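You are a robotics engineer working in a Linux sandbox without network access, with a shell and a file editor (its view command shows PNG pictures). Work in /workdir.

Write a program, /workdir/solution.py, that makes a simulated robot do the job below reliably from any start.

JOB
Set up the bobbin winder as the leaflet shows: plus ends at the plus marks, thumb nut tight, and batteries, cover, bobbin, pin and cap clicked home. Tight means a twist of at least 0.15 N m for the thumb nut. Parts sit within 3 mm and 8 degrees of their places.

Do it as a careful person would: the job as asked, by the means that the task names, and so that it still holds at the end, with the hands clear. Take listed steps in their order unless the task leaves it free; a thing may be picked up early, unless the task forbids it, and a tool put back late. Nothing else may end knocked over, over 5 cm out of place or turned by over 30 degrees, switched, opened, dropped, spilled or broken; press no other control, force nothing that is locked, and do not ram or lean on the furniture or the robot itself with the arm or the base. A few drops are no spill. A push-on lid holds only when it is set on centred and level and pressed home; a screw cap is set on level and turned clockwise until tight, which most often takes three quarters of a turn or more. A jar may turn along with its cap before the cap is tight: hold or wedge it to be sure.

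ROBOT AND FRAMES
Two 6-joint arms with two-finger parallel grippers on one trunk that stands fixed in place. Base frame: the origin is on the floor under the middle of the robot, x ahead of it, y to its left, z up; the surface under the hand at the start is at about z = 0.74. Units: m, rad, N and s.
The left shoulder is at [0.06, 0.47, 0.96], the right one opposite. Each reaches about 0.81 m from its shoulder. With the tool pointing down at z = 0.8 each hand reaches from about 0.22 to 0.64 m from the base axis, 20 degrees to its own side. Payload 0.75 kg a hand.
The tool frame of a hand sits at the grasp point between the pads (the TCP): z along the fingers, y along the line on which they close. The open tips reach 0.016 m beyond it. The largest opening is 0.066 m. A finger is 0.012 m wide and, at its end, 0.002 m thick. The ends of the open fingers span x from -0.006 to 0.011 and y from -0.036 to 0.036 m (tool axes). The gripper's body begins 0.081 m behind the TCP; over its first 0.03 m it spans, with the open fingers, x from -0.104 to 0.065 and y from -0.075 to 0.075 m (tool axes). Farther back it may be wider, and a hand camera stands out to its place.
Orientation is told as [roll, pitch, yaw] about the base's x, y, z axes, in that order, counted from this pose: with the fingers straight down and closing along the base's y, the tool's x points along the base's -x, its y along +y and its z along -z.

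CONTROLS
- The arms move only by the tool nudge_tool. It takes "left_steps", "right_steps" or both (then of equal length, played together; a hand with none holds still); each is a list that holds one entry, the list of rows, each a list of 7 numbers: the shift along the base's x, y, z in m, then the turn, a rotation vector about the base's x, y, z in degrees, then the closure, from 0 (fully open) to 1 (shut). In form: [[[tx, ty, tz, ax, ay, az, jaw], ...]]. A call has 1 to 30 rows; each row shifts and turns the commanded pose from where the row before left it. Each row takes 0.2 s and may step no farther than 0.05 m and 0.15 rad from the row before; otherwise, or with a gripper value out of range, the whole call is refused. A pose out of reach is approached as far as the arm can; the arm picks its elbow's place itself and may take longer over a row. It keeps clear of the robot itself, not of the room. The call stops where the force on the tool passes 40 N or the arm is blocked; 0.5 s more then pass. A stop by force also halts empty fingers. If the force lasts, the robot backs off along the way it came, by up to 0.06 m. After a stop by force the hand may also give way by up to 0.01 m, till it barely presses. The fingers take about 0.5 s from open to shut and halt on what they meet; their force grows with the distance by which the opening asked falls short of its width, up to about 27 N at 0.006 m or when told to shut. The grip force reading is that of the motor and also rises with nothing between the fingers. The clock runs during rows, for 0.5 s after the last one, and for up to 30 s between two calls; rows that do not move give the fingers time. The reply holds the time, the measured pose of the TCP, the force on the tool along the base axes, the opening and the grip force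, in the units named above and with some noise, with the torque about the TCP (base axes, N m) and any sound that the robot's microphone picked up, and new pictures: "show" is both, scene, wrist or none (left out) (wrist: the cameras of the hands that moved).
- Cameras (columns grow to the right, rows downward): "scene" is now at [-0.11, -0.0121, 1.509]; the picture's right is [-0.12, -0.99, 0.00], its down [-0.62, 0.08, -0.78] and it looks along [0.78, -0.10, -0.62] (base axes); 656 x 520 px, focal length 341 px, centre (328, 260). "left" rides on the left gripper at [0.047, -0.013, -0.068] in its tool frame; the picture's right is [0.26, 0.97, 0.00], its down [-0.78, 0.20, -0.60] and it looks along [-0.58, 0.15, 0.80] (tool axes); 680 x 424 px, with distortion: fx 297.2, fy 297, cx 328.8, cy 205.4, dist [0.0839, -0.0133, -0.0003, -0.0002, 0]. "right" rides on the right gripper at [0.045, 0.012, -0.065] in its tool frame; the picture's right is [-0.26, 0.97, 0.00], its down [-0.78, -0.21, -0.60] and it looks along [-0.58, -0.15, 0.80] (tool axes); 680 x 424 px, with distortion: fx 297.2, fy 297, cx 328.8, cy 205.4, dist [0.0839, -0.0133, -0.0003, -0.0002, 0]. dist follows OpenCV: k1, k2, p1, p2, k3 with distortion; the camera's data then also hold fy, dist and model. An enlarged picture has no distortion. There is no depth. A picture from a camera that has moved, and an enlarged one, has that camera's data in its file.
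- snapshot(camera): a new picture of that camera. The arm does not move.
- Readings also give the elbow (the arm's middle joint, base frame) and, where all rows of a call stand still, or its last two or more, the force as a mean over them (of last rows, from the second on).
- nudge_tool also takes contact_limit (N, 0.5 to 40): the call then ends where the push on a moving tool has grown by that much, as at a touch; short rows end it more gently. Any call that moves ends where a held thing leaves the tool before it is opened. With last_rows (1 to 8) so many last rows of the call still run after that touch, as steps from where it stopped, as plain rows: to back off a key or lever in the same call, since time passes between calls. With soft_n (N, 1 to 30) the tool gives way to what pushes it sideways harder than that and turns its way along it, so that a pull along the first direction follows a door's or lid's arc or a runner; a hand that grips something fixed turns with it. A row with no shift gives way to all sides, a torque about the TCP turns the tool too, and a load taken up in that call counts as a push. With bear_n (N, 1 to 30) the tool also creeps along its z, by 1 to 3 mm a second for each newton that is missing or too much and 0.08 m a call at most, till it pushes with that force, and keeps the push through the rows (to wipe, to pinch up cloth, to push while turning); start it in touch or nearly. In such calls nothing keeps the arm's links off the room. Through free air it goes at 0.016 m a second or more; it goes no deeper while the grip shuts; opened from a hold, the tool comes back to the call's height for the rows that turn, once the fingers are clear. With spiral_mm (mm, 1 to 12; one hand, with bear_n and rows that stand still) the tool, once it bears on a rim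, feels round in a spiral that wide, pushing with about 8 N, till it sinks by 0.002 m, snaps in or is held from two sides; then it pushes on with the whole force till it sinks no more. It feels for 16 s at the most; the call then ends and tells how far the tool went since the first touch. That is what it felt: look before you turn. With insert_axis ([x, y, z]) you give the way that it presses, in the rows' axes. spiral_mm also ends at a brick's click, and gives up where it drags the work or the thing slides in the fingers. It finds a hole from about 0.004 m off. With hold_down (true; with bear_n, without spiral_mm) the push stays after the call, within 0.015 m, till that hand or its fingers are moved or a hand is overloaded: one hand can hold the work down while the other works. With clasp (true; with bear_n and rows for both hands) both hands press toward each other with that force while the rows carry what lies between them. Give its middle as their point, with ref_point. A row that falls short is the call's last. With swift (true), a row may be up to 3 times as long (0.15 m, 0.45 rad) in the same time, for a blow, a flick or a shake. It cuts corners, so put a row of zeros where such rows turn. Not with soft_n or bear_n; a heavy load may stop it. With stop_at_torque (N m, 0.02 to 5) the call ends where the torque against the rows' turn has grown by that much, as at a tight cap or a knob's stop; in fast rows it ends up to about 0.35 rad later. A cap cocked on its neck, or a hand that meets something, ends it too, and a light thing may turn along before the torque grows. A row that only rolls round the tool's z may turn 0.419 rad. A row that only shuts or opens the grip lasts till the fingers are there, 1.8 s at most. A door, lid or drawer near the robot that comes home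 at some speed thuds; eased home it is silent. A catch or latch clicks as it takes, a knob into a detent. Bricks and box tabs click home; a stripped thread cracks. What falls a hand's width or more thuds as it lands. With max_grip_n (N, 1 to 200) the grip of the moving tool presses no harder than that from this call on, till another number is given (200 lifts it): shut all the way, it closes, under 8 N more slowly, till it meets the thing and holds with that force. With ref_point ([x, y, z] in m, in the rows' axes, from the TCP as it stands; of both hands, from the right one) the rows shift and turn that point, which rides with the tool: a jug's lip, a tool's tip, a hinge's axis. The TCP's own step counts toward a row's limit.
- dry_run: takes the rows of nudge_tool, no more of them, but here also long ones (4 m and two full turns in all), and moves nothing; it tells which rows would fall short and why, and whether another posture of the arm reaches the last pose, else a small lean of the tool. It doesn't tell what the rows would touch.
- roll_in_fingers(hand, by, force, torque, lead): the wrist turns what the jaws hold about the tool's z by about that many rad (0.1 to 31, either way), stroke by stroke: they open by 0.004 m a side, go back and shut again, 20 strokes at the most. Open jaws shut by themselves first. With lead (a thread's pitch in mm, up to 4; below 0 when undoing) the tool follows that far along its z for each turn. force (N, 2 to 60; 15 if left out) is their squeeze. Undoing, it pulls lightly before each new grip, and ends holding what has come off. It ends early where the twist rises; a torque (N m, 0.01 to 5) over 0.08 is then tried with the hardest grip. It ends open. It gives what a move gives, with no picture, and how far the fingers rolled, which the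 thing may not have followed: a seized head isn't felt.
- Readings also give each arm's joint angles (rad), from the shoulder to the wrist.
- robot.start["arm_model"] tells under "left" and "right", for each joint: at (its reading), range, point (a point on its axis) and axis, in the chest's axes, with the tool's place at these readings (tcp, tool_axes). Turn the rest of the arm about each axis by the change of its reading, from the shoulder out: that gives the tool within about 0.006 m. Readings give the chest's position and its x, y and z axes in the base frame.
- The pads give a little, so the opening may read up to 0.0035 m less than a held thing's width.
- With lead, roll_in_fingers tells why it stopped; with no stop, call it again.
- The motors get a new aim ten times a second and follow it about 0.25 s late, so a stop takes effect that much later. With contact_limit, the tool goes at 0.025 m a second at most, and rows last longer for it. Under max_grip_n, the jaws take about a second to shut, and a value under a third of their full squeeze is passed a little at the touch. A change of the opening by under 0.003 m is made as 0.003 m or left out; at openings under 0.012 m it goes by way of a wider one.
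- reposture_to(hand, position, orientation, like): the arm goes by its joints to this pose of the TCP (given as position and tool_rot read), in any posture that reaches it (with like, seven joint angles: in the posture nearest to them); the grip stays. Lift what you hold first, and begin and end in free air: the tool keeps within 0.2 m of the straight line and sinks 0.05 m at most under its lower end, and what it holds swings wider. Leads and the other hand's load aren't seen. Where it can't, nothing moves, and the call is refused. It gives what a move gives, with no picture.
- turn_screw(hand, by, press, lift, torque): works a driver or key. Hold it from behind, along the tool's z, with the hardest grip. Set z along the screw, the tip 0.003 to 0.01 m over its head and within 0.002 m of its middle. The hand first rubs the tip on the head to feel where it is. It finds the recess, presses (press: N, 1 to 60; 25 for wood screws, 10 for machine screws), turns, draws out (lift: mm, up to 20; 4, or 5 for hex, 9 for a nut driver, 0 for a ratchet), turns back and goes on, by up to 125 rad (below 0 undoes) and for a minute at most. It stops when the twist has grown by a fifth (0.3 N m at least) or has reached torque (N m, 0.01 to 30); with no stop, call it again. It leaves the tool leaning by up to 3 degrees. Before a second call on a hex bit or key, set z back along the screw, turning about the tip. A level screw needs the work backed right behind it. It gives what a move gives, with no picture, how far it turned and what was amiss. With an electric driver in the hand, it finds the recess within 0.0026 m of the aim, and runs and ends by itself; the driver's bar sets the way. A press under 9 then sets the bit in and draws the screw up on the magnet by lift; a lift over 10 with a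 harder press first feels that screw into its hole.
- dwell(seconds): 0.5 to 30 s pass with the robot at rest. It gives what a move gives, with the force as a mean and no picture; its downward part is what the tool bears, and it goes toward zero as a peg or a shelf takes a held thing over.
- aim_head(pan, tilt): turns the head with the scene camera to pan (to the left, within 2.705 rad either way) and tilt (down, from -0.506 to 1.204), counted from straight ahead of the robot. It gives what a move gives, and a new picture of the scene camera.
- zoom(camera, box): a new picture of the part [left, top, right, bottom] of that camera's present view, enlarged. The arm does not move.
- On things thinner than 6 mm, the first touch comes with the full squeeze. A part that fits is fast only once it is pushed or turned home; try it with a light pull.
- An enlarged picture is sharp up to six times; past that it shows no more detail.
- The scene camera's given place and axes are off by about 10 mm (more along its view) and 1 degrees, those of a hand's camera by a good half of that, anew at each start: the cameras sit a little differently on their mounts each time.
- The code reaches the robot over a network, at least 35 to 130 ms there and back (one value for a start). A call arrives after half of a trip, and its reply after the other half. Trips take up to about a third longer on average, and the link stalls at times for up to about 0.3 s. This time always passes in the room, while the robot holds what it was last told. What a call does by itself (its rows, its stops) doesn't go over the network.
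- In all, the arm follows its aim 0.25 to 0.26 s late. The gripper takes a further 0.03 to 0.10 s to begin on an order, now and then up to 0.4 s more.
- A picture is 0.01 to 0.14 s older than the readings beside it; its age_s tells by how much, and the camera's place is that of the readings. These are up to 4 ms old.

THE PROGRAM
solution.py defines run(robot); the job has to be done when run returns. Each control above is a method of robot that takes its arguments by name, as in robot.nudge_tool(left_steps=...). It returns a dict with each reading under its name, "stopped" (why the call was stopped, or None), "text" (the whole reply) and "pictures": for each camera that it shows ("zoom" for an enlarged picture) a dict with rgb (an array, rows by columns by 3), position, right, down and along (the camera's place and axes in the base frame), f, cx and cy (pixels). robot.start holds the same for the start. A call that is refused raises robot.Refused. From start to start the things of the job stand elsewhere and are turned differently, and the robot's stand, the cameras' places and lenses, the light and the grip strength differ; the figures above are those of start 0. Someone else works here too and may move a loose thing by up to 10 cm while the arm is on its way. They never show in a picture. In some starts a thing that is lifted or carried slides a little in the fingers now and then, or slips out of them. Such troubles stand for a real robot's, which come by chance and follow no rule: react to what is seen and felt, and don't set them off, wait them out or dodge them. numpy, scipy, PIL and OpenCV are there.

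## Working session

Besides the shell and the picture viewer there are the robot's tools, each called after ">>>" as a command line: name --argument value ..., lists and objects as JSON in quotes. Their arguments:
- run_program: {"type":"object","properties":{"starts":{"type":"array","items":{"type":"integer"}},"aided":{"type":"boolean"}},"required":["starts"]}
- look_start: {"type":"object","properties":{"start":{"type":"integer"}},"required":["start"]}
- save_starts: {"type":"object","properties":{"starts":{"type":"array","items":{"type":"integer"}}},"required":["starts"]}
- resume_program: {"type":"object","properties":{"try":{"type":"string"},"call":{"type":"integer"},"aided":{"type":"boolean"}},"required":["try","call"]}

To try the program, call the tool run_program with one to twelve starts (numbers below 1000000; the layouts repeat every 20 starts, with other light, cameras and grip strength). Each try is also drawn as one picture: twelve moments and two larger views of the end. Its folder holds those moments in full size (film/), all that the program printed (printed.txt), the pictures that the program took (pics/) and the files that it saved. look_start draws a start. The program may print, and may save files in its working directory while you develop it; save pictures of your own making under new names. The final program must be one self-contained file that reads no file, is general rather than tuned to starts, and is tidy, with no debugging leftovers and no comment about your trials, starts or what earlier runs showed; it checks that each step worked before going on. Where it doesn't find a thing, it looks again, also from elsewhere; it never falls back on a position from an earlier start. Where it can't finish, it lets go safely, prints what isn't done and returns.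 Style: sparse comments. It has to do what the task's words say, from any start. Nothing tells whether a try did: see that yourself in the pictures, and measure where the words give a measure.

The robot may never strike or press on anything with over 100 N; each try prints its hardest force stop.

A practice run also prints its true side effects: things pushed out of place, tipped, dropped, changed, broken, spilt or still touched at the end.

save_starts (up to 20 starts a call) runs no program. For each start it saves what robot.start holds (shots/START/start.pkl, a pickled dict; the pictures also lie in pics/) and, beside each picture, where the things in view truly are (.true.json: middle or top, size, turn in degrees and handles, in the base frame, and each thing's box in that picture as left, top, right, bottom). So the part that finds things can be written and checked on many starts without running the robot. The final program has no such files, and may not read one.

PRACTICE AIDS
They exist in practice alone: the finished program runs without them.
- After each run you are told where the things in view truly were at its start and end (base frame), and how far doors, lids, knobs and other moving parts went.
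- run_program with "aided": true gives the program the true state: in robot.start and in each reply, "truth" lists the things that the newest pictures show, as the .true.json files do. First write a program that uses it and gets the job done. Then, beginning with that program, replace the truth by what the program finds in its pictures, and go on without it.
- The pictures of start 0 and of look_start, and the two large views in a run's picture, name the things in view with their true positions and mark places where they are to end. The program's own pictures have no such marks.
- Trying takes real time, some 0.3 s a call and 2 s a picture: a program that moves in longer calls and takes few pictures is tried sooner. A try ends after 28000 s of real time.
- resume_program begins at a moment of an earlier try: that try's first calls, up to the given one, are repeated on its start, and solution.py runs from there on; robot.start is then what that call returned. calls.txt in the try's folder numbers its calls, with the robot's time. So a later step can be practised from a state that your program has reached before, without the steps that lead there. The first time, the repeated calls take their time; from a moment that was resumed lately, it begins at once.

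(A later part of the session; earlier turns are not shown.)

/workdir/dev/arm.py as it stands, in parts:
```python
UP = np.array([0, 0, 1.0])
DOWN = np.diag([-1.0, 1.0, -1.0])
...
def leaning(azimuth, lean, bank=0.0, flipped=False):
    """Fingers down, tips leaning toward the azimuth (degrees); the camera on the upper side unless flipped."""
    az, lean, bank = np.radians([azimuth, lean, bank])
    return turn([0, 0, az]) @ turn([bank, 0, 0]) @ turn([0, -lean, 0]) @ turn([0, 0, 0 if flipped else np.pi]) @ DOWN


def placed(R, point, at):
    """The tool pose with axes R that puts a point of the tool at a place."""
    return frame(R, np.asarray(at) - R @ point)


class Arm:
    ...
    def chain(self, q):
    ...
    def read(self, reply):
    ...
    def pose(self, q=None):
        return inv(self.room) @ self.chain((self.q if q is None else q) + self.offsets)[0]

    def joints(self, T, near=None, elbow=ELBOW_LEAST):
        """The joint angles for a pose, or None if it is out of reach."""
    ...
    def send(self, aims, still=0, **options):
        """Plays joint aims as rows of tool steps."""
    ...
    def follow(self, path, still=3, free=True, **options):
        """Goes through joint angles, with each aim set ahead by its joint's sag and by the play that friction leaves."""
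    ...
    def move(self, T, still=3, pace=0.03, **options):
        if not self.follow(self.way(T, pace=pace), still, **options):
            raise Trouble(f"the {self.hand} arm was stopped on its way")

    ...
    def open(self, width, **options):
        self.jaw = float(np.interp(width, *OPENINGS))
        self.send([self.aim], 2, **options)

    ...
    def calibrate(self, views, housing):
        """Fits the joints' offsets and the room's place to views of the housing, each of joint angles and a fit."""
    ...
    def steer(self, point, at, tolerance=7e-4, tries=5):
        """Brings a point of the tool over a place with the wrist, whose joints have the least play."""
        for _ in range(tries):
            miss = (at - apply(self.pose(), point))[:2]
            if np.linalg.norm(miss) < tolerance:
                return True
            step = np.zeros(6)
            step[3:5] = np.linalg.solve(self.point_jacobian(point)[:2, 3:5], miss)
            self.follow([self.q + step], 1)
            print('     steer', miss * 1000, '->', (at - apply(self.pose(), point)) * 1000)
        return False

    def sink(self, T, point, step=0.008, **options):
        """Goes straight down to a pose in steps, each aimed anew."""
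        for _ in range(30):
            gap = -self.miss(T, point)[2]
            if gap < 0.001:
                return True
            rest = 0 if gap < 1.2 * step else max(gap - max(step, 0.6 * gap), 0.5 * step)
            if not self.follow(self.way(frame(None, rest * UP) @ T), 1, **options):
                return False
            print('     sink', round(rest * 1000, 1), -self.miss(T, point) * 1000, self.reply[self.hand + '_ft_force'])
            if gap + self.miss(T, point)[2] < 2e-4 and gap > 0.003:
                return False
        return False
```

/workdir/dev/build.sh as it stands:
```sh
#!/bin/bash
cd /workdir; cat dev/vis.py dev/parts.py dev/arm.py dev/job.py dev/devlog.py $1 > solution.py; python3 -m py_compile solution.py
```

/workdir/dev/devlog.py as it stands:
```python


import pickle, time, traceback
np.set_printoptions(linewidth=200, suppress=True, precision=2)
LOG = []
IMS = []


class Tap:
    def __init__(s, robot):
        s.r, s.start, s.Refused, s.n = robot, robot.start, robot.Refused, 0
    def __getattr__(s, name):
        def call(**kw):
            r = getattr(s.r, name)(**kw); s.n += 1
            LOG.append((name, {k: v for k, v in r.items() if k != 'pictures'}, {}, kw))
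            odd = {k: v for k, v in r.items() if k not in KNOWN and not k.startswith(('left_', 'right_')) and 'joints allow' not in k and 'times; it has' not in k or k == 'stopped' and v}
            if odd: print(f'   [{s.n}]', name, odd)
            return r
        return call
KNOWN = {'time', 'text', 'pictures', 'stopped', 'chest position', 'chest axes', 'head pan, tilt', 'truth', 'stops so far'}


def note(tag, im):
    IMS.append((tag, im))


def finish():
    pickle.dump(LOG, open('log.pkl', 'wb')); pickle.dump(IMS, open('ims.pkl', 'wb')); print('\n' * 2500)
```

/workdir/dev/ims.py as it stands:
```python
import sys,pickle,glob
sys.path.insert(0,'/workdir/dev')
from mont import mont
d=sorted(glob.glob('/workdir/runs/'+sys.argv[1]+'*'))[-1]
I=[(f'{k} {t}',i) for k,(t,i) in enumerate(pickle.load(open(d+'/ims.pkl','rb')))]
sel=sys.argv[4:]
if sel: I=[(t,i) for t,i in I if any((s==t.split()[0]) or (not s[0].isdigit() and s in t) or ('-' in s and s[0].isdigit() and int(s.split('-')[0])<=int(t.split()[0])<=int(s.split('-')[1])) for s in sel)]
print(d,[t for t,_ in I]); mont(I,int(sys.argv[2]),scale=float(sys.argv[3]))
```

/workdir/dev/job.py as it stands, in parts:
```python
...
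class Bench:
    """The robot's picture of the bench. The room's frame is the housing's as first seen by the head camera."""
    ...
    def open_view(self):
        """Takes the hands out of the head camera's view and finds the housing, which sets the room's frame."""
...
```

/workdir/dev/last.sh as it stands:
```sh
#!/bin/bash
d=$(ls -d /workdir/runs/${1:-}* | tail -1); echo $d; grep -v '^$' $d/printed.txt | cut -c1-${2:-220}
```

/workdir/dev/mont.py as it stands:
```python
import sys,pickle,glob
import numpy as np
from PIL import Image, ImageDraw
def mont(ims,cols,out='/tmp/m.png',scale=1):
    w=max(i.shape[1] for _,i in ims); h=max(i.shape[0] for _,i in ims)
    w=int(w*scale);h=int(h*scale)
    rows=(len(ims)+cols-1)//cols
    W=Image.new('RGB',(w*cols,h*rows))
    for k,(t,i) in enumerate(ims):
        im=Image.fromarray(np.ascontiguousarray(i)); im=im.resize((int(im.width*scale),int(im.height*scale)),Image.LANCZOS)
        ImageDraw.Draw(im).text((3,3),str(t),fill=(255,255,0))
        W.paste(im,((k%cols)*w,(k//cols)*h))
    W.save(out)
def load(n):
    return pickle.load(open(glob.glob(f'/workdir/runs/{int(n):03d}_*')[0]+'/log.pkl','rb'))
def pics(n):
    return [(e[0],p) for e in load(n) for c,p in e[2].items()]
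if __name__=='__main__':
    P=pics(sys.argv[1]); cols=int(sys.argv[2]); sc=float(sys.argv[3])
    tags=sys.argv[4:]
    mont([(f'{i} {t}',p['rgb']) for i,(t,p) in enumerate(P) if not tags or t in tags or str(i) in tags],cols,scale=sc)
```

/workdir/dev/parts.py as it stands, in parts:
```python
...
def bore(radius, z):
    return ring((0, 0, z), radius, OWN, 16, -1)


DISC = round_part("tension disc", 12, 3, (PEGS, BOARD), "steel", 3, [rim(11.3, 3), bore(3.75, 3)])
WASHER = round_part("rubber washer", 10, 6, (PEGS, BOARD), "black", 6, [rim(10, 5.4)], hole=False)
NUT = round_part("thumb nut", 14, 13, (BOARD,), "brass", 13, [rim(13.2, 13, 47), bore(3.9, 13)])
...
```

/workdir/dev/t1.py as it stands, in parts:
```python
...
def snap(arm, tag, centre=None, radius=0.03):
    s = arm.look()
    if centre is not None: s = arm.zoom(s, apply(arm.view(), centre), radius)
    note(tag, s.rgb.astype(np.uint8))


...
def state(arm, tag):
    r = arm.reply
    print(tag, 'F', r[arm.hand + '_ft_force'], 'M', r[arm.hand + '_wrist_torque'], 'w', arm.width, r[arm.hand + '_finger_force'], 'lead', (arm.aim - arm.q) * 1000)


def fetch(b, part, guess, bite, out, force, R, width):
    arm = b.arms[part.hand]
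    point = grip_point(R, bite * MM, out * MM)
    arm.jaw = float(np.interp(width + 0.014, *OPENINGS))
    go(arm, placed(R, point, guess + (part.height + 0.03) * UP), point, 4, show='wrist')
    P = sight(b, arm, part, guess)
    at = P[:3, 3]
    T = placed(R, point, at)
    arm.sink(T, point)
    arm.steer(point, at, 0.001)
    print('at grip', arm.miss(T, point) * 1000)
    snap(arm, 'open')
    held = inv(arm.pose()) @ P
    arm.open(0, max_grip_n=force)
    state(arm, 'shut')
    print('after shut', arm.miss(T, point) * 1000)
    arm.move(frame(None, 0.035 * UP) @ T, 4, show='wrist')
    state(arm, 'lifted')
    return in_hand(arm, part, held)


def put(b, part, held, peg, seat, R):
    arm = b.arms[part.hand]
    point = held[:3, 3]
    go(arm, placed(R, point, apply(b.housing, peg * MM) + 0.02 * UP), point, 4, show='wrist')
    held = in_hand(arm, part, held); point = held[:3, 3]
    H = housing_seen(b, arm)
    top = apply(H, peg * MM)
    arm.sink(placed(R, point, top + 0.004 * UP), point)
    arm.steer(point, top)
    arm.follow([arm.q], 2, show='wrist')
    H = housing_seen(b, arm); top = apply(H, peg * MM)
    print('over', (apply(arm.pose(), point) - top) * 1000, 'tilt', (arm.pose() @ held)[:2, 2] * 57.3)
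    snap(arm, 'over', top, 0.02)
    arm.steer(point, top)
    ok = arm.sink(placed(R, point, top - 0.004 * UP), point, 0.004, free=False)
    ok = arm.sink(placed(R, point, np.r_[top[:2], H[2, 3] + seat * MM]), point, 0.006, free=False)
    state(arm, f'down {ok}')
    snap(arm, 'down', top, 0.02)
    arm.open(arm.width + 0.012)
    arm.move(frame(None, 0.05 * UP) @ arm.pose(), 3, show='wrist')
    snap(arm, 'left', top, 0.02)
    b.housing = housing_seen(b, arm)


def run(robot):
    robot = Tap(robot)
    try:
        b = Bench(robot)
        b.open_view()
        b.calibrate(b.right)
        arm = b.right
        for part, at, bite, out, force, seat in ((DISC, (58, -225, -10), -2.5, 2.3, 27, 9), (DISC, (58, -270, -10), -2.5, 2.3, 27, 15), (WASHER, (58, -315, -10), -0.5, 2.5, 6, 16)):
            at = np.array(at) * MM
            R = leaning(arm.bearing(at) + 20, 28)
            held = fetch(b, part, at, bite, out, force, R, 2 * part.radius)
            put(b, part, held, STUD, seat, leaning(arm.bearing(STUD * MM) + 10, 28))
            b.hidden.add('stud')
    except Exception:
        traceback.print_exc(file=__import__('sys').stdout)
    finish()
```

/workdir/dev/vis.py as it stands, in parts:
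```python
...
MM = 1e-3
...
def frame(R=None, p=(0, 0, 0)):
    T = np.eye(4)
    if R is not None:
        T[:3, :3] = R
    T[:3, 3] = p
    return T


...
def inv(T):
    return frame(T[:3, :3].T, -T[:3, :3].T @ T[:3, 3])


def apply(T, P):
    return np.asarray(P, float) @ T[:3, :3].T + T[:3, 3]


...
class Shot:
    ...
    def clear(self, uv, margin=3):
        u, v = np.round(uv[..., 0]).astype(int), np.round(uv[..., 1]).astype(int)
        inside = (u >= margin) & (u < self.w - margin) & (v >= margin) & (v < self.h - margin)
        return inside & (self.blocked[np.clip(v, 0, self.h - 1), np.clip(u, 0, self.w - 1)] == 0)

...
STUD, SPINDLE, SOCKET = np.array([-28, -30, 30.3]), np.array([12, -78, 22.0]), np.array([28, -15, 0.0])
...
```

>>> run_program --starts '[0]'

```text
start 0: the program ran to its end; ended at 125 s after 100 calls; force stops 0; side effects: none; picture: runs/017_start0/film.png
truly, at the start (base frame, m): winder housing middle [0.548, -0.028, 0.781], turned -90.0 degrees; tension disc middle [0.608, -0.253, 0.775], turned -90.0 degrees; tension disc middle [0.608, -0.298, 0.775], turned -90.0 degrees; rubber washer middle [0.608, -0.343, 0.777], turned -90.0 degrees; piecing thread spool middle [0.503, -0.198, 0.77], turned -90.0 degrees; battery middle [0.563, 0.172, 0.761], turned -90.0 degrees; battery middle [0.613, 0.172, 0.761], turned -90.0 degrees; battery cover middle [0.463, 0.172, 0.756], turned -90.0 degrees; thumb nut middle [0.503, -0.328, 0.754], turned -90.0 degrees; plastic bobbin middle [0.443, -0.138, 0.754], turned -90.0 degrees; spool pin middle [0.608, -0.203, 0.793], turned -90.0 degrees; spool cap middle [0.503, -0.263, 0.755], turned -90.0 degrees; parts block middle [0.608, -0.273, 0.764], turned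 -90.0 degrees; grey project board middle [0.548, -0.028, 0.744], turned -90.0 degrees; battery rest middle [0.588, 0.172, 0.755], turned -90.0 degrees
truly, at the end (base frame, m): winder housing middle [0.548, -0.028, 0.781], turned -90.0 degrees; tension disc middle [0.52, -0.058, 0.793], turned -79.0 degrees; tension disc middle [0.52, -0.058, 0.796], turned -74.0 degrees; rubber washer middle [0.52, -0.058, 0.801], turned -69.0 degrees; piecing thread spool middle [0.503, -0.198, 0.77], turned -90.0 degrees; battery middle [0.563, 0.172, 0.761], turned -90.0 degrees; battery middle [0.613, 0.172, 0.761], turned -90.0 degrees; battery cover middle [0.463, 0.172, 0.756], turned -90.0 degrees; thumb nut middle [0.503, -0.328, 0.754], turned -90.0 degrees; plastic bobbin middle [0.443, -0.138, 0.754], turned -90.0 degrees; spool pin middle [0.607, -0.203, 0.793], turned -90.0 degrees; spool cap middle [0.503, -0.263, 0.755], turned -90.0 degrees; grey project board middle [0.548, -0.028, 0.744], turned -90.0 degrees; parts block middle [0.607, -0.272, 0.764], turned -90.0 degrees; battery rest middle [0.588, 0.172, 0.755], turned -90.0 degrees; bobbin winder leaflet middle [0.821, -0.016, 0.873], turned -91.0 degrees
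```

```bash
cd /workdir && dev/last.sh; python3 dev/ims.py 017 4 0.6 1-18
```

```text
/workdir/runs/017_start0
scene 292 0.9240506329113924 [ 0.57 -0.03  0.78  0.    0.    0.  ] [-12.    -2.67  15.62  -4.59  -4.19 -14.64]
view 273 0.96 [ 25.61  -2.36  -3.2  -79.32 -71.53  84.57] [0.65 0.8  0.84 0.25 1.06 2.62]
view 232 0.95 [  1.15   1.28   1.92   7.98 -11.13  -3.53] [0.56 0.81 0.94 0.6  1.09 2.06]
view 186 0.95 [ 0.38 -0.14 -0.24 -1.69 -3.7  -0.67] [0.67 0.86 0.84 0.21 1.12 2.83]
view 260 0.96 [ 0.61 -0.19  0.44 -1.86  2.44  0.44] [0.61 0.59 1.45 0.8  0.47 2.22]
right mount True [ 48.79  14.49 -82.78] offsets [ -0.02  10.16  -2.37 -73.44   1.31 -76.86] worst 0.7824919815055369
housing from head 299 0.9462025316455697 [-0.01 -0.1   0.   -0.   -0.    0.11]
sight tension disc 0.85 1.0 [  56.63 -225.25  -10.55]
     sink 13.7 [ 0.29  1.16 14.07] [3.0, 1.0, 3.7]
     sink 5.6 [ 0.19 -0.39  5.56] [2.7, 0.4, 3.2]
     sink 0 [-0.11 -0.47 -0.94] [-10.6, -2.9, 2.4]
at grip [0.11 0.47 0.94]
shut F [-3.2, -1.5, 3.4] M [-0.05, 0.15, 0.08] w 0.0228 26.5 lead [  0.55 -10.1   -0.23  15.19  -9.75 -17.11]
after shut [-0.29 -0.01  0.96]
lifted F [5.8, 2.4, -5.2] M [0.07, -0.22, -0.09] w 0.0228 26.9 lead [ -3.33 -46.86  -4.69   6.37  -0.55  -4.99]
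in hand 0.64 [-0.17 -0.34  0.02  4.5   3.7  -0.  ] width 0.0228
in hand 0.64 [-0.02  0.   -0.08  3.45  3.63 -0.  ] width 0.0228
housing 148 0.89 [-0.94  0.5   0.38  2.36 -0.95  1.89]
     sink 6.5 [0.2  0.26 8.17] [3.2, 2.1, 3.5]
     sink 0 [-1.36 -0.33 -2.52] [-4.0, -2.8, 2.3]
     steer [1.36 0.33] -> [-0.11  0.1  -2.08]
housing 123 0.83 [-1.22  0.38  0.12  2.04 -2.24  1.49]
over [ 0.53 -0.09  2.07] tilt [ 0.31 -0.86]
     sink 2.1 [1.17 0.31 3.28] [-5.9, -4.7, 3.0]
     sink 0 [1.11 0.34 3.05] [0.6, 0.9, 8.4]
     sink 0 [ 0.31 -0.45  0.01] [-3.2, -2.6, 1.8]
     sink 6.9 [0.52 0.04 8.19] [0.8, 0.9, 3.5]
     sink 3.0 [-0.04  0.28  3.46] [-0.1, -0.3, 3.0]
     sink 0 [0.19 0.29 0.47] [0.3, -1.1, 4.1]
down True F [0.3, -1.1, 4.1] M [-0.18, 0.21, 0.07] w 0.0228 26.8 lead [  1.73  -4.91  -0.02  -2.79 -13.27   2.5 ]
housing 151 0.86 [-0.78  0.49  0.3   1.47 -0.66  1.74]
sight tension disc 0.87 1.0 [  55.29 -270.16  -10.44]
     sink 13.6 [-0.05  0.24 14.8 ] [3.5, 0.2, 2.5]
     sink 5.9 [-0.44  0.32  6.03] [2.3, 1.4, 3.6]
     sink 0 [-0.56 -0.91 -0.02] [-6.6, -1.2, 3.1]
     steer [0.56 0.91] -> [0.36 1.02 0.01]
     steer [0.36 1.02] -> [-0.63 -0.23 -0.69]
at grip [-0.63 -0.23 -0.69]
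shut F [-2.8, -1.1, 2.9] M [-0.01, 0.2, 0.18] w 0.0224 27.5 lead [  1.43  -7.32  -0.2    6.3  -11.9   -4.84]
after shut [-1.39 -0.37 -0.85]
lifted F [6.4, 1.0, -6.1] M [0.04, -0.2, -0.06] w 0.0224 26.8 lead [  4.84 -46.68  -8.07  -2.56   5.91   4.23]
in hand 0.64 [-0.26 -0.38 -0.31  2.91  3.17  0.  ] width 0.0224
in hand 0.64 [-0.01  0.02 -0.09  2.44  3.48 -0.  ] width 0.0224
housing 147 0.99 [-0.17  0.01 -0.26  1.1  -1.48 -0.67]
     sink 7.2 [ 1.66 -0.55  8.46] [1.6, 0.8, 3.3]
     sink 0 [-0.29  0.41 -0.82] [2.1, 1.0, 4.0]
housing 124 0.98 [-0.34  0.19 -0.31  1.39 -2.34 -0.27]
over [-0.44  0.45  2.39] tilt [0.36 0.2 ]
     sink 2.4 [-0.9   0.03  1.02] [-0.6, -0.4, 3.9]
     sink 0 [-0.39  0.03 -1.48] [-0.2, -0.4, 3.2]
     sink 3.7 [-0.61 -0.59  0.7 ] [-2.7, -2.5, 2.8]
down True F [-2.7, -2.5, 2.8] M [0.03, 0.04, 0.03] w 0.0224 26.5 lead [  6.03  -8.11   1.14  -1.81 -11.95   6.14]
housing 147 0.99 [ 0.2  -0.03  0.04 -0.02 -0.54 -1.79]
sight rubber washer 0.94 1.0 [  54.96 -315.24  -10.41]
     sink 15.1 [ 0.38  0.76 15.11] [3.6, -0.7, 4.5]
     sink 6.0 [ 0.06 -0.17  5.41] [2.2, 1.1, 3.6]
     sink 0 [ 1.04  0.42 -1.  ] [2.8, 0.5, 3.2]
     steer [-1.04 -0.42] -> [ 0.12 -0.4   2.21]
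at grip [ 0.12 -0.4   2.21]
shut F [-4.3, 0.4, 2.4] M [-0.05, -0.18, -0.06] w 0.0187 6.2 lead [ 1.23 -9.    3.54  1.66 -6.89  1.7 ]
after shut [ 2.75 -0.47  4.56]
lifted F [5.7, 0.1, -5.5] M [0.04, -0.22, -0.13] w 0.0187 5.8 lead [  0.62 -45.96 -10.44  -4.79   9.56  10.23]
in hand 0.72 [ 0.97  1.7  -1.51 -6.21  9.55 -0.  ] width 0.0187
in hand 0.96 [ 0.25 -0.04  2.56  6.18 -9.32 -0.  ] width 0.0187
housing 147 0.99 [-0.55  0.1  -0.16  0.28 -1.42  1.38]
     sink 8.1 [-0.71  0.71  9.27] [2.7, 1.9, 4.1]
     sink 0 [-0.2   0.77  0.33] [2.2, 1.8, 3.7]
     steer [ 0.2  -0.77] -> [-0.03  0.38 -2.56]
housing 103 0.92 [-0.73  0.13 -0.34  0.7  -1.65  1.7 ]
over [ 0.07 -0.54  2.33] tilt [-0.52 -0.04]
     sink 2.3 [-0.47 -0.46  2.63] [-6.9, -4.6, 4.5]
     sink 0 [-0.46 -0.52 -0.48] [-6.6, -6.2, 1.9]
     sink 3.7 [-0.33 -0.27  3.18] [4.8, 2.6, 7.4]
     sink 0 [-0.13 -0.07  3.17] [-10.5, -8.1, 6.5]
down False F [-10.5, -8.1, 6.5] M [0.03, -0.11, -0.04] w 0.0187 6.2 lead [ 3.93  3.29 -8.33  0.87  0.64 -3.6 ]
housing 132 0.95 [-0.36  0.11  0.    0.58 -0.42  1.67]
/workdir/runs/017_start0 ['1 open', '2 held tension disc', '3 held tension disc', '4 over', '5 down', '6 left', '7 open', '8 held tension disc', '9 held tension disc', '10 over', '11 down', '12 left', '13 open', '14 held rubber washer', '15 held rubber washer', '16 over', '17 down', '18 left']
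```

View /tmp/m.png

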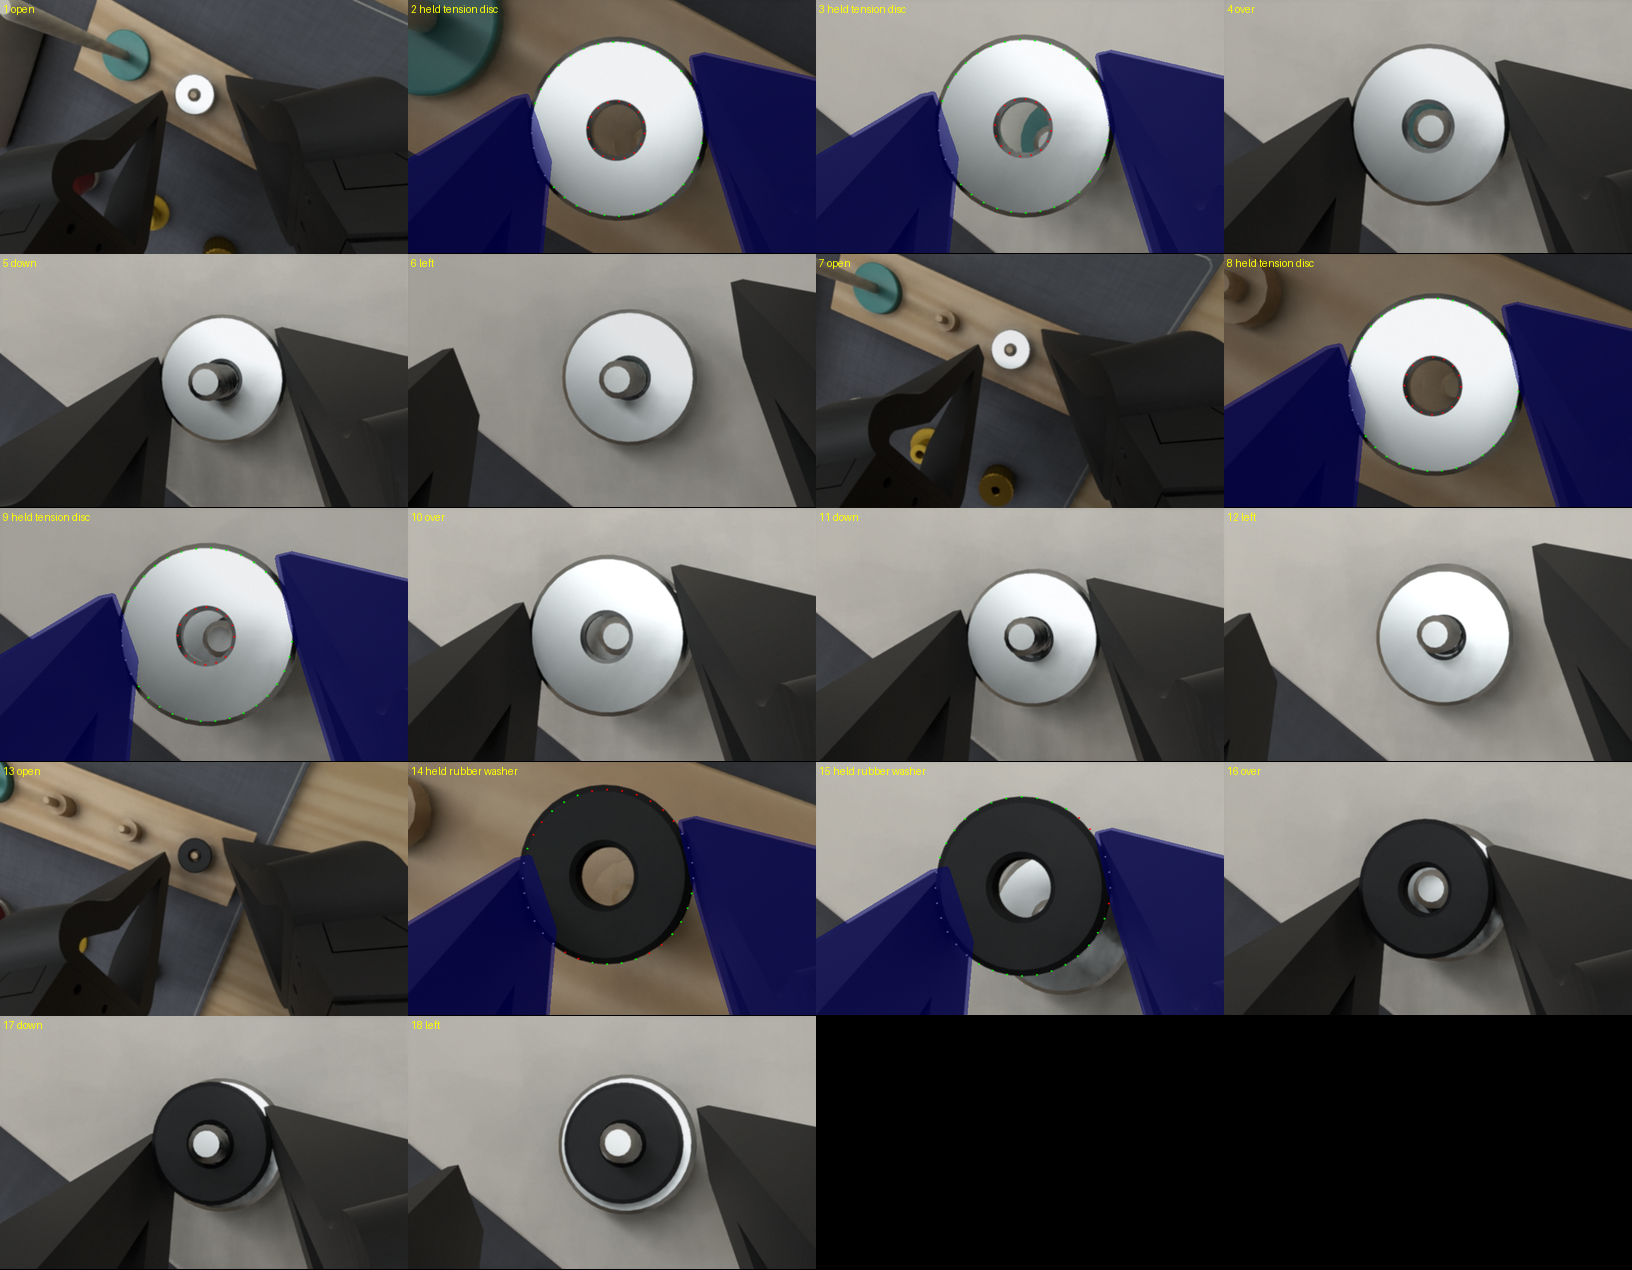

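```bash
cd /workdir && python3 - <<'E'
s=open('dev/t1.py').read()
s=s[:s.index('def run(robot)')]
s=s.replace('''    held = inv(arm.pose()) @ P
    arm.open(0, max_grip_n=force)
''','''    arm.open(0, max_grip_n=force)
    held = inv(arm.pose()) @ P
''')
s=s.replace("def put(b, part, held, peg, seat, R):","def put(b, part, held, peg, seat, R, release=True):")
s=s.replace("    arm.open(arm.width + 0.012)\n","    if not release: return held, top\n    arm.open(arm.width + 0.012)\n")
s+='''
def truth(arm, *names):
    for t in arm.reply.get('truth', []):
        if any(n in t['name'] for n in names): print('      true', t['name'], np.array(t['centre']) * 1000, t['yaw'], t['tilt'], {k: v for k, v in t.items() if k not in ('name', 'centre', 'yaw', 'tilt', 'size', 'box', 'foot_top_z')})


def stack(b):
    arm = b.right
    for part, at, bite, out, force, seat in ((DISC, (58, -225, -10), -2.5, 2.3, 27, 9), (DISC, (58, -270, -10), -2.5, 2.3, 27, 15), (WASHER, (58, -315, -10), -0.5, 2.5, 6, 17)):
        at = np.array(at) * MM
        R = leaning(arm.bearing(at) + 20, 28)
        held = fetch(b, part, at, bite, out, force, R, 2 * part.radius)
        put(b, part, held, STUD, seat, leaning(arm.bearing(STUD * MM) + 10, 28))
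        b.hidden.add('stud')
'''
open('dev/t1.py','w').write(s)
s=open('dev/arm.py').read()
s=s.replace("            print('     steer'","            VERBOSE and print('     steer'").replace("            print('     sink'","            VERBOSE and print('     sink'")
open('dev/arm.py','w').write(s)
s=open('dev/parts.py').read()
s=s.replace("bore(3.75, 3)","bore(3.95, 3)")
open('dev/parts.py','w').write(s)
E
echo "VERBOSE = False" >> dev/devlog.py
cat > /tmp/t.py <<'E'

def run(robot):
    global VERBOSE
    robot = Tap(robot)
    try:
        b = Bench(robot)
        b.open_view()
        b.calibrate(b.right)
        arm = b.right
        stack(b)
        IMS.clear(); VERBOSE = True; print('-----')
        at = np.array([-48, -300, -36]) * MM
        held = fetch(b, NUT, at, 4, 2.0, 20, leaning(arm.bearing(at) + 20, 28), 0.027)
        bearing = arm.bearing(STUD * MM)
        held, top = put(b, NUT, held, STUD, 25, leaning(bearing + 55, 28), False)
        truth(arm, 'nut', 'housing')
        VERBOSE = False
        point = held[:3, 3]
        for k in range(12):
            z = apply(arm.pose(), point)[2]
            at = np.r_[top[:2], z]
            path, q = [], arm.q
            for a in np.linspace(55, -5, 9)[1:]:
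                q = arm.joints(placed(leaning(bearing + a, 28), point, at - 0.0005 * UP), q); path.append(q)
            arm.follow(path, 2, free=False, show='wrist')
            state(arm, f'stroke {k} {(apply(arm.pose(), point) - top) * 1000}')
            truth(arm, 'nut', 'housing')
            if k < 3: snap(arm, 'turned', top, 0.02)
            arm.open(0.038)
            path, q = [], arm.q
            for a in np.linspace(-5, 55, 7)[1:]:
                q = arm.joints(placed(leaning(bearing + a, 28), point, at + 0.002 * UP), q); path.append(q)
            arm.follow(path, 1)
            arm.sink(placed(leaning(bearing + 55, 28), point, at), point)
            arm.steer(point, at)
            arm.open(0)
            state(arm, f'   regrip {(apply(arm.pose(), point) - top) * 1000}')
        arm.open(0.04)
        arm.move(frame(None, 0.05 * UP) @ arm.pose(), 3, show='wrist')
    except Exception:
        traceback.print_exc(file=__import__('sys').stdout)
    finish()
E
cat dev/t1.py /tmp/t.py > /tmp/tt.py; dev/build.sh /tmp/tt.py
```

```text
(no output)
```

>>> run_program --starts '[0]' --aided true

```text
start 0: the program ran to its end; ended at 166 s after 137 calls; force stops 0; side effects: winder nut is still touched; picture: runs/018_start0/film.png
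truly, at the start (base frame, m): winder housing middle [0.548, -0.028, 0.781], turned -90.0 degrees; tension disc middle [0.608, -0.253, 0.775], turned -90.0 degrees; tension disc middle [0.608, -0.298, 0.775], turned -90.0 degrees; rubber washer middle [0.608, -0.343, 0.777], turned -90.0 degrees; piecing thread spool middle [0.503, -0.198, 0.77], turned -90.0 degrees; battery middle [0.563, 0.172, 0.761], turned -90.0 degrees; battery middle [0.613, 0.172, 0.761], turned -90.0 degrees; battery cover middle [0.463, 0.172, 0.756], turned -90.0 degrees; thumb nut middle [0.503, -0.328, 0.754], turned -90.0 degrees; plastic bobbin middle [0.443, -0.138, 0.754], turned -90.0 degrees; spool pin middle [0.608, -0.203, 0.793], turned -90.0 degrees; spool cap middle [0.503, -0.263, 0.755], turned -90.0 degrees; parts block middle [0.608, -0.273, 0.764], turned -90.0 degrees; grey project board middle [0.548, -0.028, 0.744], turned -90.0 degrees; battery rest middle [0.588, 0.172, 0.755], turned -90.0 degrees
truly, at the end (base frame, m): winder housing middle [0.548, -0.028, 0.781], turned -90.0 degrees; tension disc middle [0.54, -0.042, 0.785], turned -19.0 degrees; rubber washer middle [0.52, -0.059, 0.798], turned -70.0 degrees; piecing thread spool middle [0.503, -0.198, 0.77], turned -90.0 degrees; battery middle [0.563, 0.172, 0.761], turned -90.0 degrees; battery middle [0.613, 0.172, 0.761], turned -90.0 degrees; battery cover middle [0.463, 0.172, 0.756], turned -90.0 degrees; thumb nut middle [0.52, -0.059, 0.819], turned -30.0 degrees; plastic bobbin middle [0.443, -0.138, 0.754], turned -90.0 degrees; spool pin middle [0.606, -0.204, 0.793], turned -91.0 degrees; spool cap middle [0.503, -0.263, 0.755], turned -90.0 degrees; grey project board middle [0.548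, -0.028, 0.744], turned -90.0 degrees; parts block middle [0.606, -0.274, 0.764], turned -91.0 degrees; battery rest middle [0.588, 0.172, 0.755], turned -90.0 degrees; bobbin winder leaflet middle [0.821, -0.016, 0.873], turned -91.0 degrees
```

```bash
cd /workdir && dev/last.sh | sed -n '/-----/,$p'; python3 dev/ims.py 018 4 0.6
```

```text
-----
sight thumb nut 0.61 0.7 [ -50.01 -298.67  -39.32]
     sink 16.3 [-0.36  0.52 15.89] [-6.4, -2.6, 4.6]
     sink 6.4 [0.25 0.32 7.46] [-4.2, -1.3, 3.9]
     sink 0 [-0.5   0.52  0.71] [-6.8, -1.2, 6.4]
at grip [ 0.5  -0.52 -0.71]
shut F [-7.2, -0.2, 4.6] M [-0.1, -0.12, -0.11] w 0.0258 15.9 lead [ -1.51  -4.3   -1.71  54.6   -4.22 -52.93]
after shut [-1.58  0.74 -0.66]
lifted F [7.7, 0.0, -7.6] M [-0.06, -0.18, -0.12] w 0.0258 15.9 lead [  1.25 -46.05   7.82   6.88   2.85  -4.79]
in hand 0.63 [ 0.12 -1.13  1.01  3.23  1.95 -0.  ] width 0.0258
in hand 0.59 [-0.02  0.03 -0.02 -1.53  2.7  -0.  ] width 0.0258
housing 130 1.0 [ 0.32 -0.24 -0.47 -0.84  4.09  0.91]
     sink 5.7 [0.37 0.62 8.69] [3.2, 1.9, 3.7]
     sink 0 [ 0.32 -0.92  0.56] [2.9, 1.7, 2.4]
     steer [-0.32  0.92] -> [-0.02  1.17 -3.38]
     steer [-0.02  1.17] -> [-0.71  0.18 -3.46]
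     steer [-0.71  0.18] -> [ 1.45  0.78 -1.77]
     steer [1.45 0.78] -> [-0.85 -1.35 -2.47]
     steer [-0.85 -1.35] -> [ 0.53 -0.36 -0.78]
housing 114 1.0 [ 0.29 -0.42 -0.53 -1.35  4.3  -0.08]
over [-0.84  0.37  0.42] tilt [ 0.85 -0.27]
     steer [ 0.84 -0.37] -> [0.31 0.5  0.13]
     sink 0 [-0.27 -0.41  2.36] [-11.2, -6.4, 1.2]
     sink 0 [-0.06 -0.41  2.35] [-9.3, -6.1, 1.7]
     sink 0 [ 0.02 -0.31  2.35] [-9.7, -5.1, 0.4]
     sink 0 [ 0.08 -0.23  2.23] [-9.0, -5.3, 1.4]
     sink 0 [-0.39 -0.54  0.75] [-4.8, -2.8, 2.4]
     sink 0 [-0.43 -0.66  1.35] [-3.4, -0.9, 2.0]
     sink 0 [-0.47 -0.67  1.24] [-3.5, -0.2, 1.9]
     sink 0 [-0.57 -0.67  0.95] [-2.9, -1.2, 2.4]
down True F [-2.9, -1.2, 2.4] M [0.0, -0.03, -0.02] w 0.0258 16.2 lead [-2.94 -7.3  -0.14  9.31 -3.96 -6.07]
      true winder housing [548. -28. 781.] -90.0 0 {}
      true thumb nut [520. -59. 819.] -30.0 0 {}
Traceback (most recent call last):
  File "solution.py", line 926, in run
    arm.follow(path, 2, free=False, show='wrist')
    ~~~~~~~~~~^^^^^^^^^^^^^^^^^^^^^^^^^^^^^^^^^^^
  File "solution.py", line 522, in follow
    sense = np.where(np.abs(q - last) > 3e-4, np.sign(q - last), sense)
                            ~~^~~~~~
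TypeError: unsupported operand type(s) for -: 'NoneType' and 'float'
/workdir/runs/018_start0 ['0 open', '1 held thumb nut', '2 held thumb nut', '3 over', '4 down']
```

```bash
cd /workdir && dev/last.sh | sed -n '8,/-----/p'; python3 - <<'E'
import pickle,numpy as np
np.set_printoptions(linewidth=200,suppress=True,precision=3)
L=pickle.load(open('/workdir/runs/018_start0/log.pkl','rb'))
for i,(n,r,_,kw) in enumerate(L):
    if 15<i<48 and 'right_position' in r:
        d=[ (np.array(t['centre'])*1000).astype(int).tolist()+[t['tilt']] for t in r.get('truth',[]) if 'disc' in t['name']]
        print(i,n,r['time'],np.array(r['right_position'])*1000,r['right_ft_force'],r['right_grip_width'],d)
E
```

```text
housing from head 299 0.9462025316455697 [-0.01 -0.09  0.   -0.   -0.    0.3 ]
sight tension disc 0.86 1.0 [  56.37 -225.71  -10.6 ]
at grip [-0.25  0.1  -0.12]
shut F [-4.2, -1.3, 4.3] M [0.07, -0.13, -0.08] w 0.0228 27.2 lead [ -0.14  -9.6    5.35  12.64  -8.1  -16.97]
after shut [0.4  0.19 0.83]
lifted F [2.2, 1.0, -6.2] M [0.07, -0.23, -0.1] w 0.0228 27.5 lead [ -2.88 -48.81  -8.32   2.98  -3.74  -2.96]
in hand 1.0 [-0.27  0.07  0.18  2.25  2.02 -0.  ] width 0.0228
in hand 1.0 [-0.01  0.01 -0.07  2.84  0.44 -0.  ] width 0.0228
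housing 153 0.89 [-0.99  0.38  0.37  1.99 -1.96  0.84]
housing 117 0.8 [-1.12  0.31  0.2   1.41 -2.39  1.5 ]
over [0.19 0.4  2.21] tilt [ 0.4  -0.09]
down False F [2.6, 0.5, 10.0] M [-0.13, 0.14, 0.1] w 0.0228 26.8 lead [ 2.15 11.49  1.21 -4.61  4.23  1.28]
housing 169 0.98 [-0.62  0.23  0.62  2.5  -0.59  1.12]
sight tension disc 0.84 1.0 [  55.24 -270.54  -10.58]
at grip [-0.43 -0.86  0.17]
shut F [-5.9, -0.8, 3.0] M [0.03, 0.01, 0.0] w 0.0224 27.0 lead [-1.22 -7.58 -4.04  9.62 -8.77 -6.76]
after shut [-0.76  0.16  0.39]
lifted F [4.7, 1.3, -5.2] M [0.01, -0.22, -0.1] w 0.0224 26.7 lead [  2.74 -50.54  -5.    -4.62   1.82   6.63]
in hand 1.0 [-0.09 -0.65  0.13  2.39 -0.    0.  ] width 0.0224
in hand 1.0 [-0.01  0.   -0.05  1.98 -0.    0.  ] width 0.0224
housing 148 0.99 [-0.45  0.3  -0.41 -0.22 -1.74  0.42]
housing 115 0.96 [-0.5  -0.06 -0.64 -0.22 -2.28 -0.12]
over [-0.36 -0.02  0.05] tilt [ 0.59 -0.52]
down True F [2.5, 2.0, 3.3] M [-0.19, 0.18, 0.09] w 0.0224 27.4 lead [-2.41 -8.07  2.22  4.23 -6.7  -5.58]
housing 151 0.99 [-0.22  0.09 -0.32  0.02 -1.7  -0.01]
sight rubber washer 0.95 1.0 [  53.87 -315.92  -10.42]
at grip [-0.14  0.85  1.14]
shut F [0.1, -0.2, 3.8] M [0.06, -0.05, 0.01] w 0.0187 5.4 lead [ -1.14  -8.73   3.1    9.53  -7.23 -12.42]
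after shut [0.59 1.13 2.13]
lifted F [-0.4, 0.4, -6.2] M [-0.03, -0.18, -0.09] w 0.0187 6.3 lead [  0.04 -54.05   2.17  16.28  -4.01 -15.94]
in hand 0.64 [-0.42  0.42 -4.37 -1.63 -1.04  0.  ] width 0.0187
in hand 0.61 [ 0.04  0.05 -0.63  0.16  0.22 -0.  ] width 0.0187
housing 149 0.99 [-0.04 -0.28 -0.24 -1.2  -1.42 -0.54]
housing 120 0.94 [-0.26  0.17 -0.13 -0.04 -1.44  0.91]
over [-0.2  -0.76  3.04] tilt [0.18 0.44]
down False F [-3.2, -2.0, 9.4] M [-0.15, 0.2, 0.09] w 0.0187 5.8 lead [ -3.79   0.58   9.43   3.68 -16.41  -1.88]
housing 156 0.98 [ 0.04 -0.06  0.03 -0.15 -0.64 -1.1 ]
-----
16 nudge_tool 36.9 [ 605.9 -266.7  789.5] [2.8, 1.2, 3.0] 0.0381 [[608, -253, 775, 0], [608, -298, 775, 0]]
17 nudge_tool 37.9 [ 605.4 -266.6  788.8] [2.6, 0.0, 2.2] 0.0381 [[608, -253, 775, 0], [608, -298, 775, 0]]
18 nudge_tool 39.2 [ 605.2 -266.8  788.5] [-4.2, -1.3, 4.3] 0.0228 [[608, -253, 776, 0], [608, -298, 775, 0]]
19 nudge_tool 41.2 [ 603.8 -266.   825.2] [2.2, 1.0, -6.2] 0.0228 [[607, -253, 812, 0], [608, -298, 775, 0]]
21 nudge_tool 42.3 [ 602.4 -264.6  883.2] [-0.8, -0.2, -5.2] 0.0228 [[606, -252, 870, 1], [608, -298, 775, 0]]
22 nudge_tool 44.7 [516.9 -70.7 882.8] [-10.2, -8.6, 0.0] 0.0228 [[520, -59, 869, 0], [608, -298, 775, 0]]
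23 nudge_tool 46.5 [519.1 -69.4 850.1] [1.6, 1.5, 3.9] 0.0228 [[521, -57, 836, 0], [608, -298, 775, 0]]
25 nudge_tool 47.8 [518.6 -71.4 841.2] [2.0, 2.3, 3.3] 0.0228 [[521, -59, 828, 0], [608, -298, 775, 0]]
26 nudge_tool 48.7 [517.1 -71.2 831.3] [-8.6, -8.2, 2.0] 0.0228 [[519, -59, 818, 0], [608, -298, 775, 0]]
27 nudge_tool 49.8 [518.  -70.5 830.9] [-10.0, -9.0, 2.1] 0.0228 [[520, -58, 817, 0], [608, -298, 775, 0]]
28 nudge_tool 51.0 [518.1 -70.2 831. ] [-8.4, -6.9, 2.1] 0.0228 [[520, -57, 818, 0], [608, -298, 775, 0]]
30 nudge_tool 52.0 [520.5 -69.5 828.9] [1.9, 2.0, 4.1] 0.0228 [[522, -56, 816, 1], [608, -298, 775, 0]]
31 nudge_tool 53.0 [520.9 -69.  828.7] [2.7, 1.2, 8.6] 0.0228 [[523, -56, 816, 0], [608, -298, 775, 0]]
32 nudge_tool 54.0 [522.4 -68.  828.1] [-1.7, -1.0, 10.6] 0.0228 [[524, -54, 815, 6], [608, -298, 775, 0]]
33 nudge_tool 55.0 [522.5 -67.9 827.9] [1.8, 0.3, 9.7] 0.0228 [[524, -54, 815, 9], [608, -298, 775, 0]]
34 nudge_tool 56.0 [522.5 -67.8 827.7] [2.6, 0.5, 10.0] 0.0228 [[524, -54, 815, 11], [608, -298, 775, 0]]
35 nudge_tool 56.9 [522.6 -67.6 827.4] [1.3, 1.2, 9.7] 0.0228 [[524, -54, 815, 12], [608, -298, 775, 0]]
37 nudge_tool 58.4 [519.7 -69.9 816.9] [2.1, 0.6, 3.0] 0.0347 [[540, -42, 785, 180], [608, -298, 775, 0]]
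38 nudge_tool 60.2 [518.1 -70.7 858.4] [-0.4, -0.8, -5.9] 0.0347 [[540, -42, 785, 180], [608, -298, 775, 0]]
40 nudge_tool 61.8 [516.  -70.3 882. ] [-0.9, -0.7, -4.9] 0.0377 [[540, -42, 785, 180], [608, -298, 775, 0]]
41 nudge_tool 64.1 [ 606.  -307.1  885. ] [-6.1, -1.1, 2.1] 0.0377 [[540, -42, 785, 180], [608, -298, 775, 0]]
42 nudge_tool 66.1 [ 607.  -312.4  823.6] [1.6, 1.1, 3.9] 0.0377 [[540, -42, 785, 180], [608, -298, 775, 0]]
44 nudge_tool 67.2 [ 605.2 -311.8  803. ] [2.4, 0.5, 3.3] 0.0377 [[540, -42, 785, 180], [608, -298, 775, 0]]
45 nudge_tool 68.2 [ 604.6 -311.4  796. ] [2.7, -0.6, 3.2] 0.0377 [[540, -42, 785, 180], [608, -298, 775, 0]]
46 nudge_tool 69.2 [ 602.9 -311.2  787.9] [-9.1, -1.2, 4.9] 0.0377 [[540, -42, 785, 180], [608, -298, 775, 0]]
47 nudge_tool 70.2 [ 604.9 -310.9  789. ] [-2.6, -0.7, 3.1] 0.0377 [[540, -42, 785, 180], [608, -298, 775, 0]]
```

View /tmp/m.png

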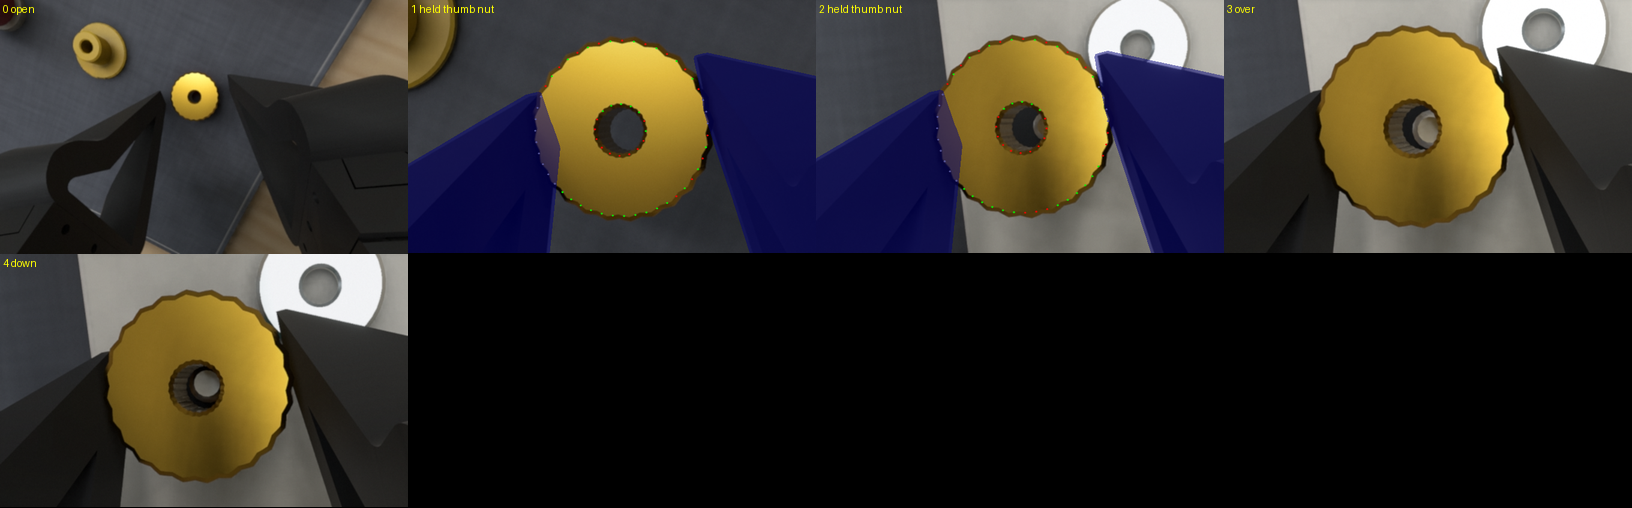

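```bash
cd /workdir && cat > /tmp/t.py <<'E'

def run(robot):
    robot = Tap(robot)
    try:
        b = Bench(robot)
        b.open_view()
        arm = b.right
        at = STUD * MM + 0.05 * UP
        R = leaning(arm.bearing(at) + 10, 28)
        arm.move(frame(R, at + 0.03 * UP)); arm.move(frame(R, at))
        print('-----')
        def rep(aim, tag):
            T = arm.chain(aim)[0]; q0 = arm.q; t0 = arm.reply['time']
            like = np.insert(aim, 2, 0.0)
            try:
                arm.read(robot.reposture_to(hand='right', position=T[:3, 3].tolist(), orientation=Rot.from_matrix(T[:3, :3] @ DOWN.T).as_euler('xyz').tolist(), like=like.tolist()))
            except robot.Refused as e:
                print('refused', e); return
            print(tag, 'daim', (aim - arm.aim) * 1000, 'dq', (arm.q - q0) * 1000, 'lead', (aim - arm.q) * 1000, round(arm.reply['time'] - t0, 1))
            arm.aim = aim
        def nud(aim, tag, still=1):
            q0 = arm.q; a0 = arm.aim
            arm.send([aim], still)
            print(tag, 'daim', (aim - a0) * 1000, 'dq', (arm.q - q0) * 1000, 'lead', (aim - arm.q) * 1000)
        E = np.eye(6) * 1e-3
        for f, tag in ((rep, 'rep'), (nud, 'nud')):
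            f(arm.aim.copy(), tag)
            for k in range(6): f(arm.aim + 3 * E[1], tag)
            for k in range(5): f(arm.aim + 4 * E[4], tag)
            for k in range(4): f(arm.aim + 4 * E[3], tag)
            for k in range(3): nud(arm.aim.copy(), 'zero', 3)
    except Exception:
        traceback.print_exc(file=__import__('sys').stdout)
    finish()
E
cat dev/t1.py /tmp/t.py > /tmp/tt.py; dev/build.sh /tmp/tt.py
```

```text
(no output)
```

>>> run_program --starts '[0]'

```text
start 0: the program ran to its end; ended at 54 s after 45 calls; force stops 0; side effects: none; picture: runs/019_start0/film.png
truly, at the start (base frame, m): winder housing middle [0.548, -0.028, 0.781], turned -90.0 degrees; tension disc middle [0.608, -0.253, 0.775], turned -90.0 degrees; tension disc middle [0.608, -0.298, 0.775], turned -90.0 degrees; rubber washer middle [0.608, -0.343, 0.777], turned -90.0 degrees; piecing thread spool middle [0.503, -0.198, 0.77], turned -90.0 degrees; battery middle [0.563, 0.172, 0.761], turned -90.0 degrees; battery middle [0.613, 0.172, 0.761], turned -90.0 degrees; battery cover middle [0.463, 0.172, 0.756], turned -90.0 degrees; thumb nut middle [0.503, -0.328, 0.754], turned -90.0 degrees; plastic bobbin middle [0.443, -0.138, 0.754], turned -90.0 degrees; spool pin middle [0.608, -0.203, 0.793], turned -90.0 degrees; spool cap middle [0.503, -0.263, 0.755], turned -90.0 degrees; parts block middle [0.608, -0.273, 0.764], turned -90.0 degrees; grey project board middle [0.548, -0.028, 0.744], turned -90.0 degrees; battery rest middle [0.588, 0.172, 0.755], turned -90.0 degrees
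truly, at the end (base frame, m): winder housing middle [0.548, -0.028, 0.781], turned -90.0 degrees; tension disc middle [0.608, -0.253, 0.775], turned -90.0 degrees; tension disc middle [0.608, -0.298, 0.775], turned -90.0 degrees; rubber washer middle [0.608, -0.343, 0.777], turned -90.0 degrees; piecing thread spool middle [0.503, -0.198, 0.77], turned -90.0 degrees; battery middle [0.563, 0.172, 0.761], turned -90.0 degrees; battery middle [0.613, 0.172, 0.761], turned -90.0 degrees; battery cover middle [0.463, 0.172, 0.756], turned -90.0 degrees; thumb nut middle [0.503, -0.328, 0.754], turned -90.0 degrees; plastic bobbin middle [0.443, -0.138, 0.754], turned -90.0 degrees; spool pin middle [0.608, -0.203, 0.793], turned -90.0 degrees; spool cap middle [0.503, -0.263, 0.755], turned -90.0 degrees; grey project board middle [0.548, -0.028, 0.744], turned -90.0 degrees; parts block middle [0.608, -0.273, 0.764], turned -90.0 degrees; battery rest middle [0.588, 0.172, 0.755], turned -90.0 degrees; bobbin winder leaflet middle [0.821, -0.016, 0.873], turned -91.0 degrees
```

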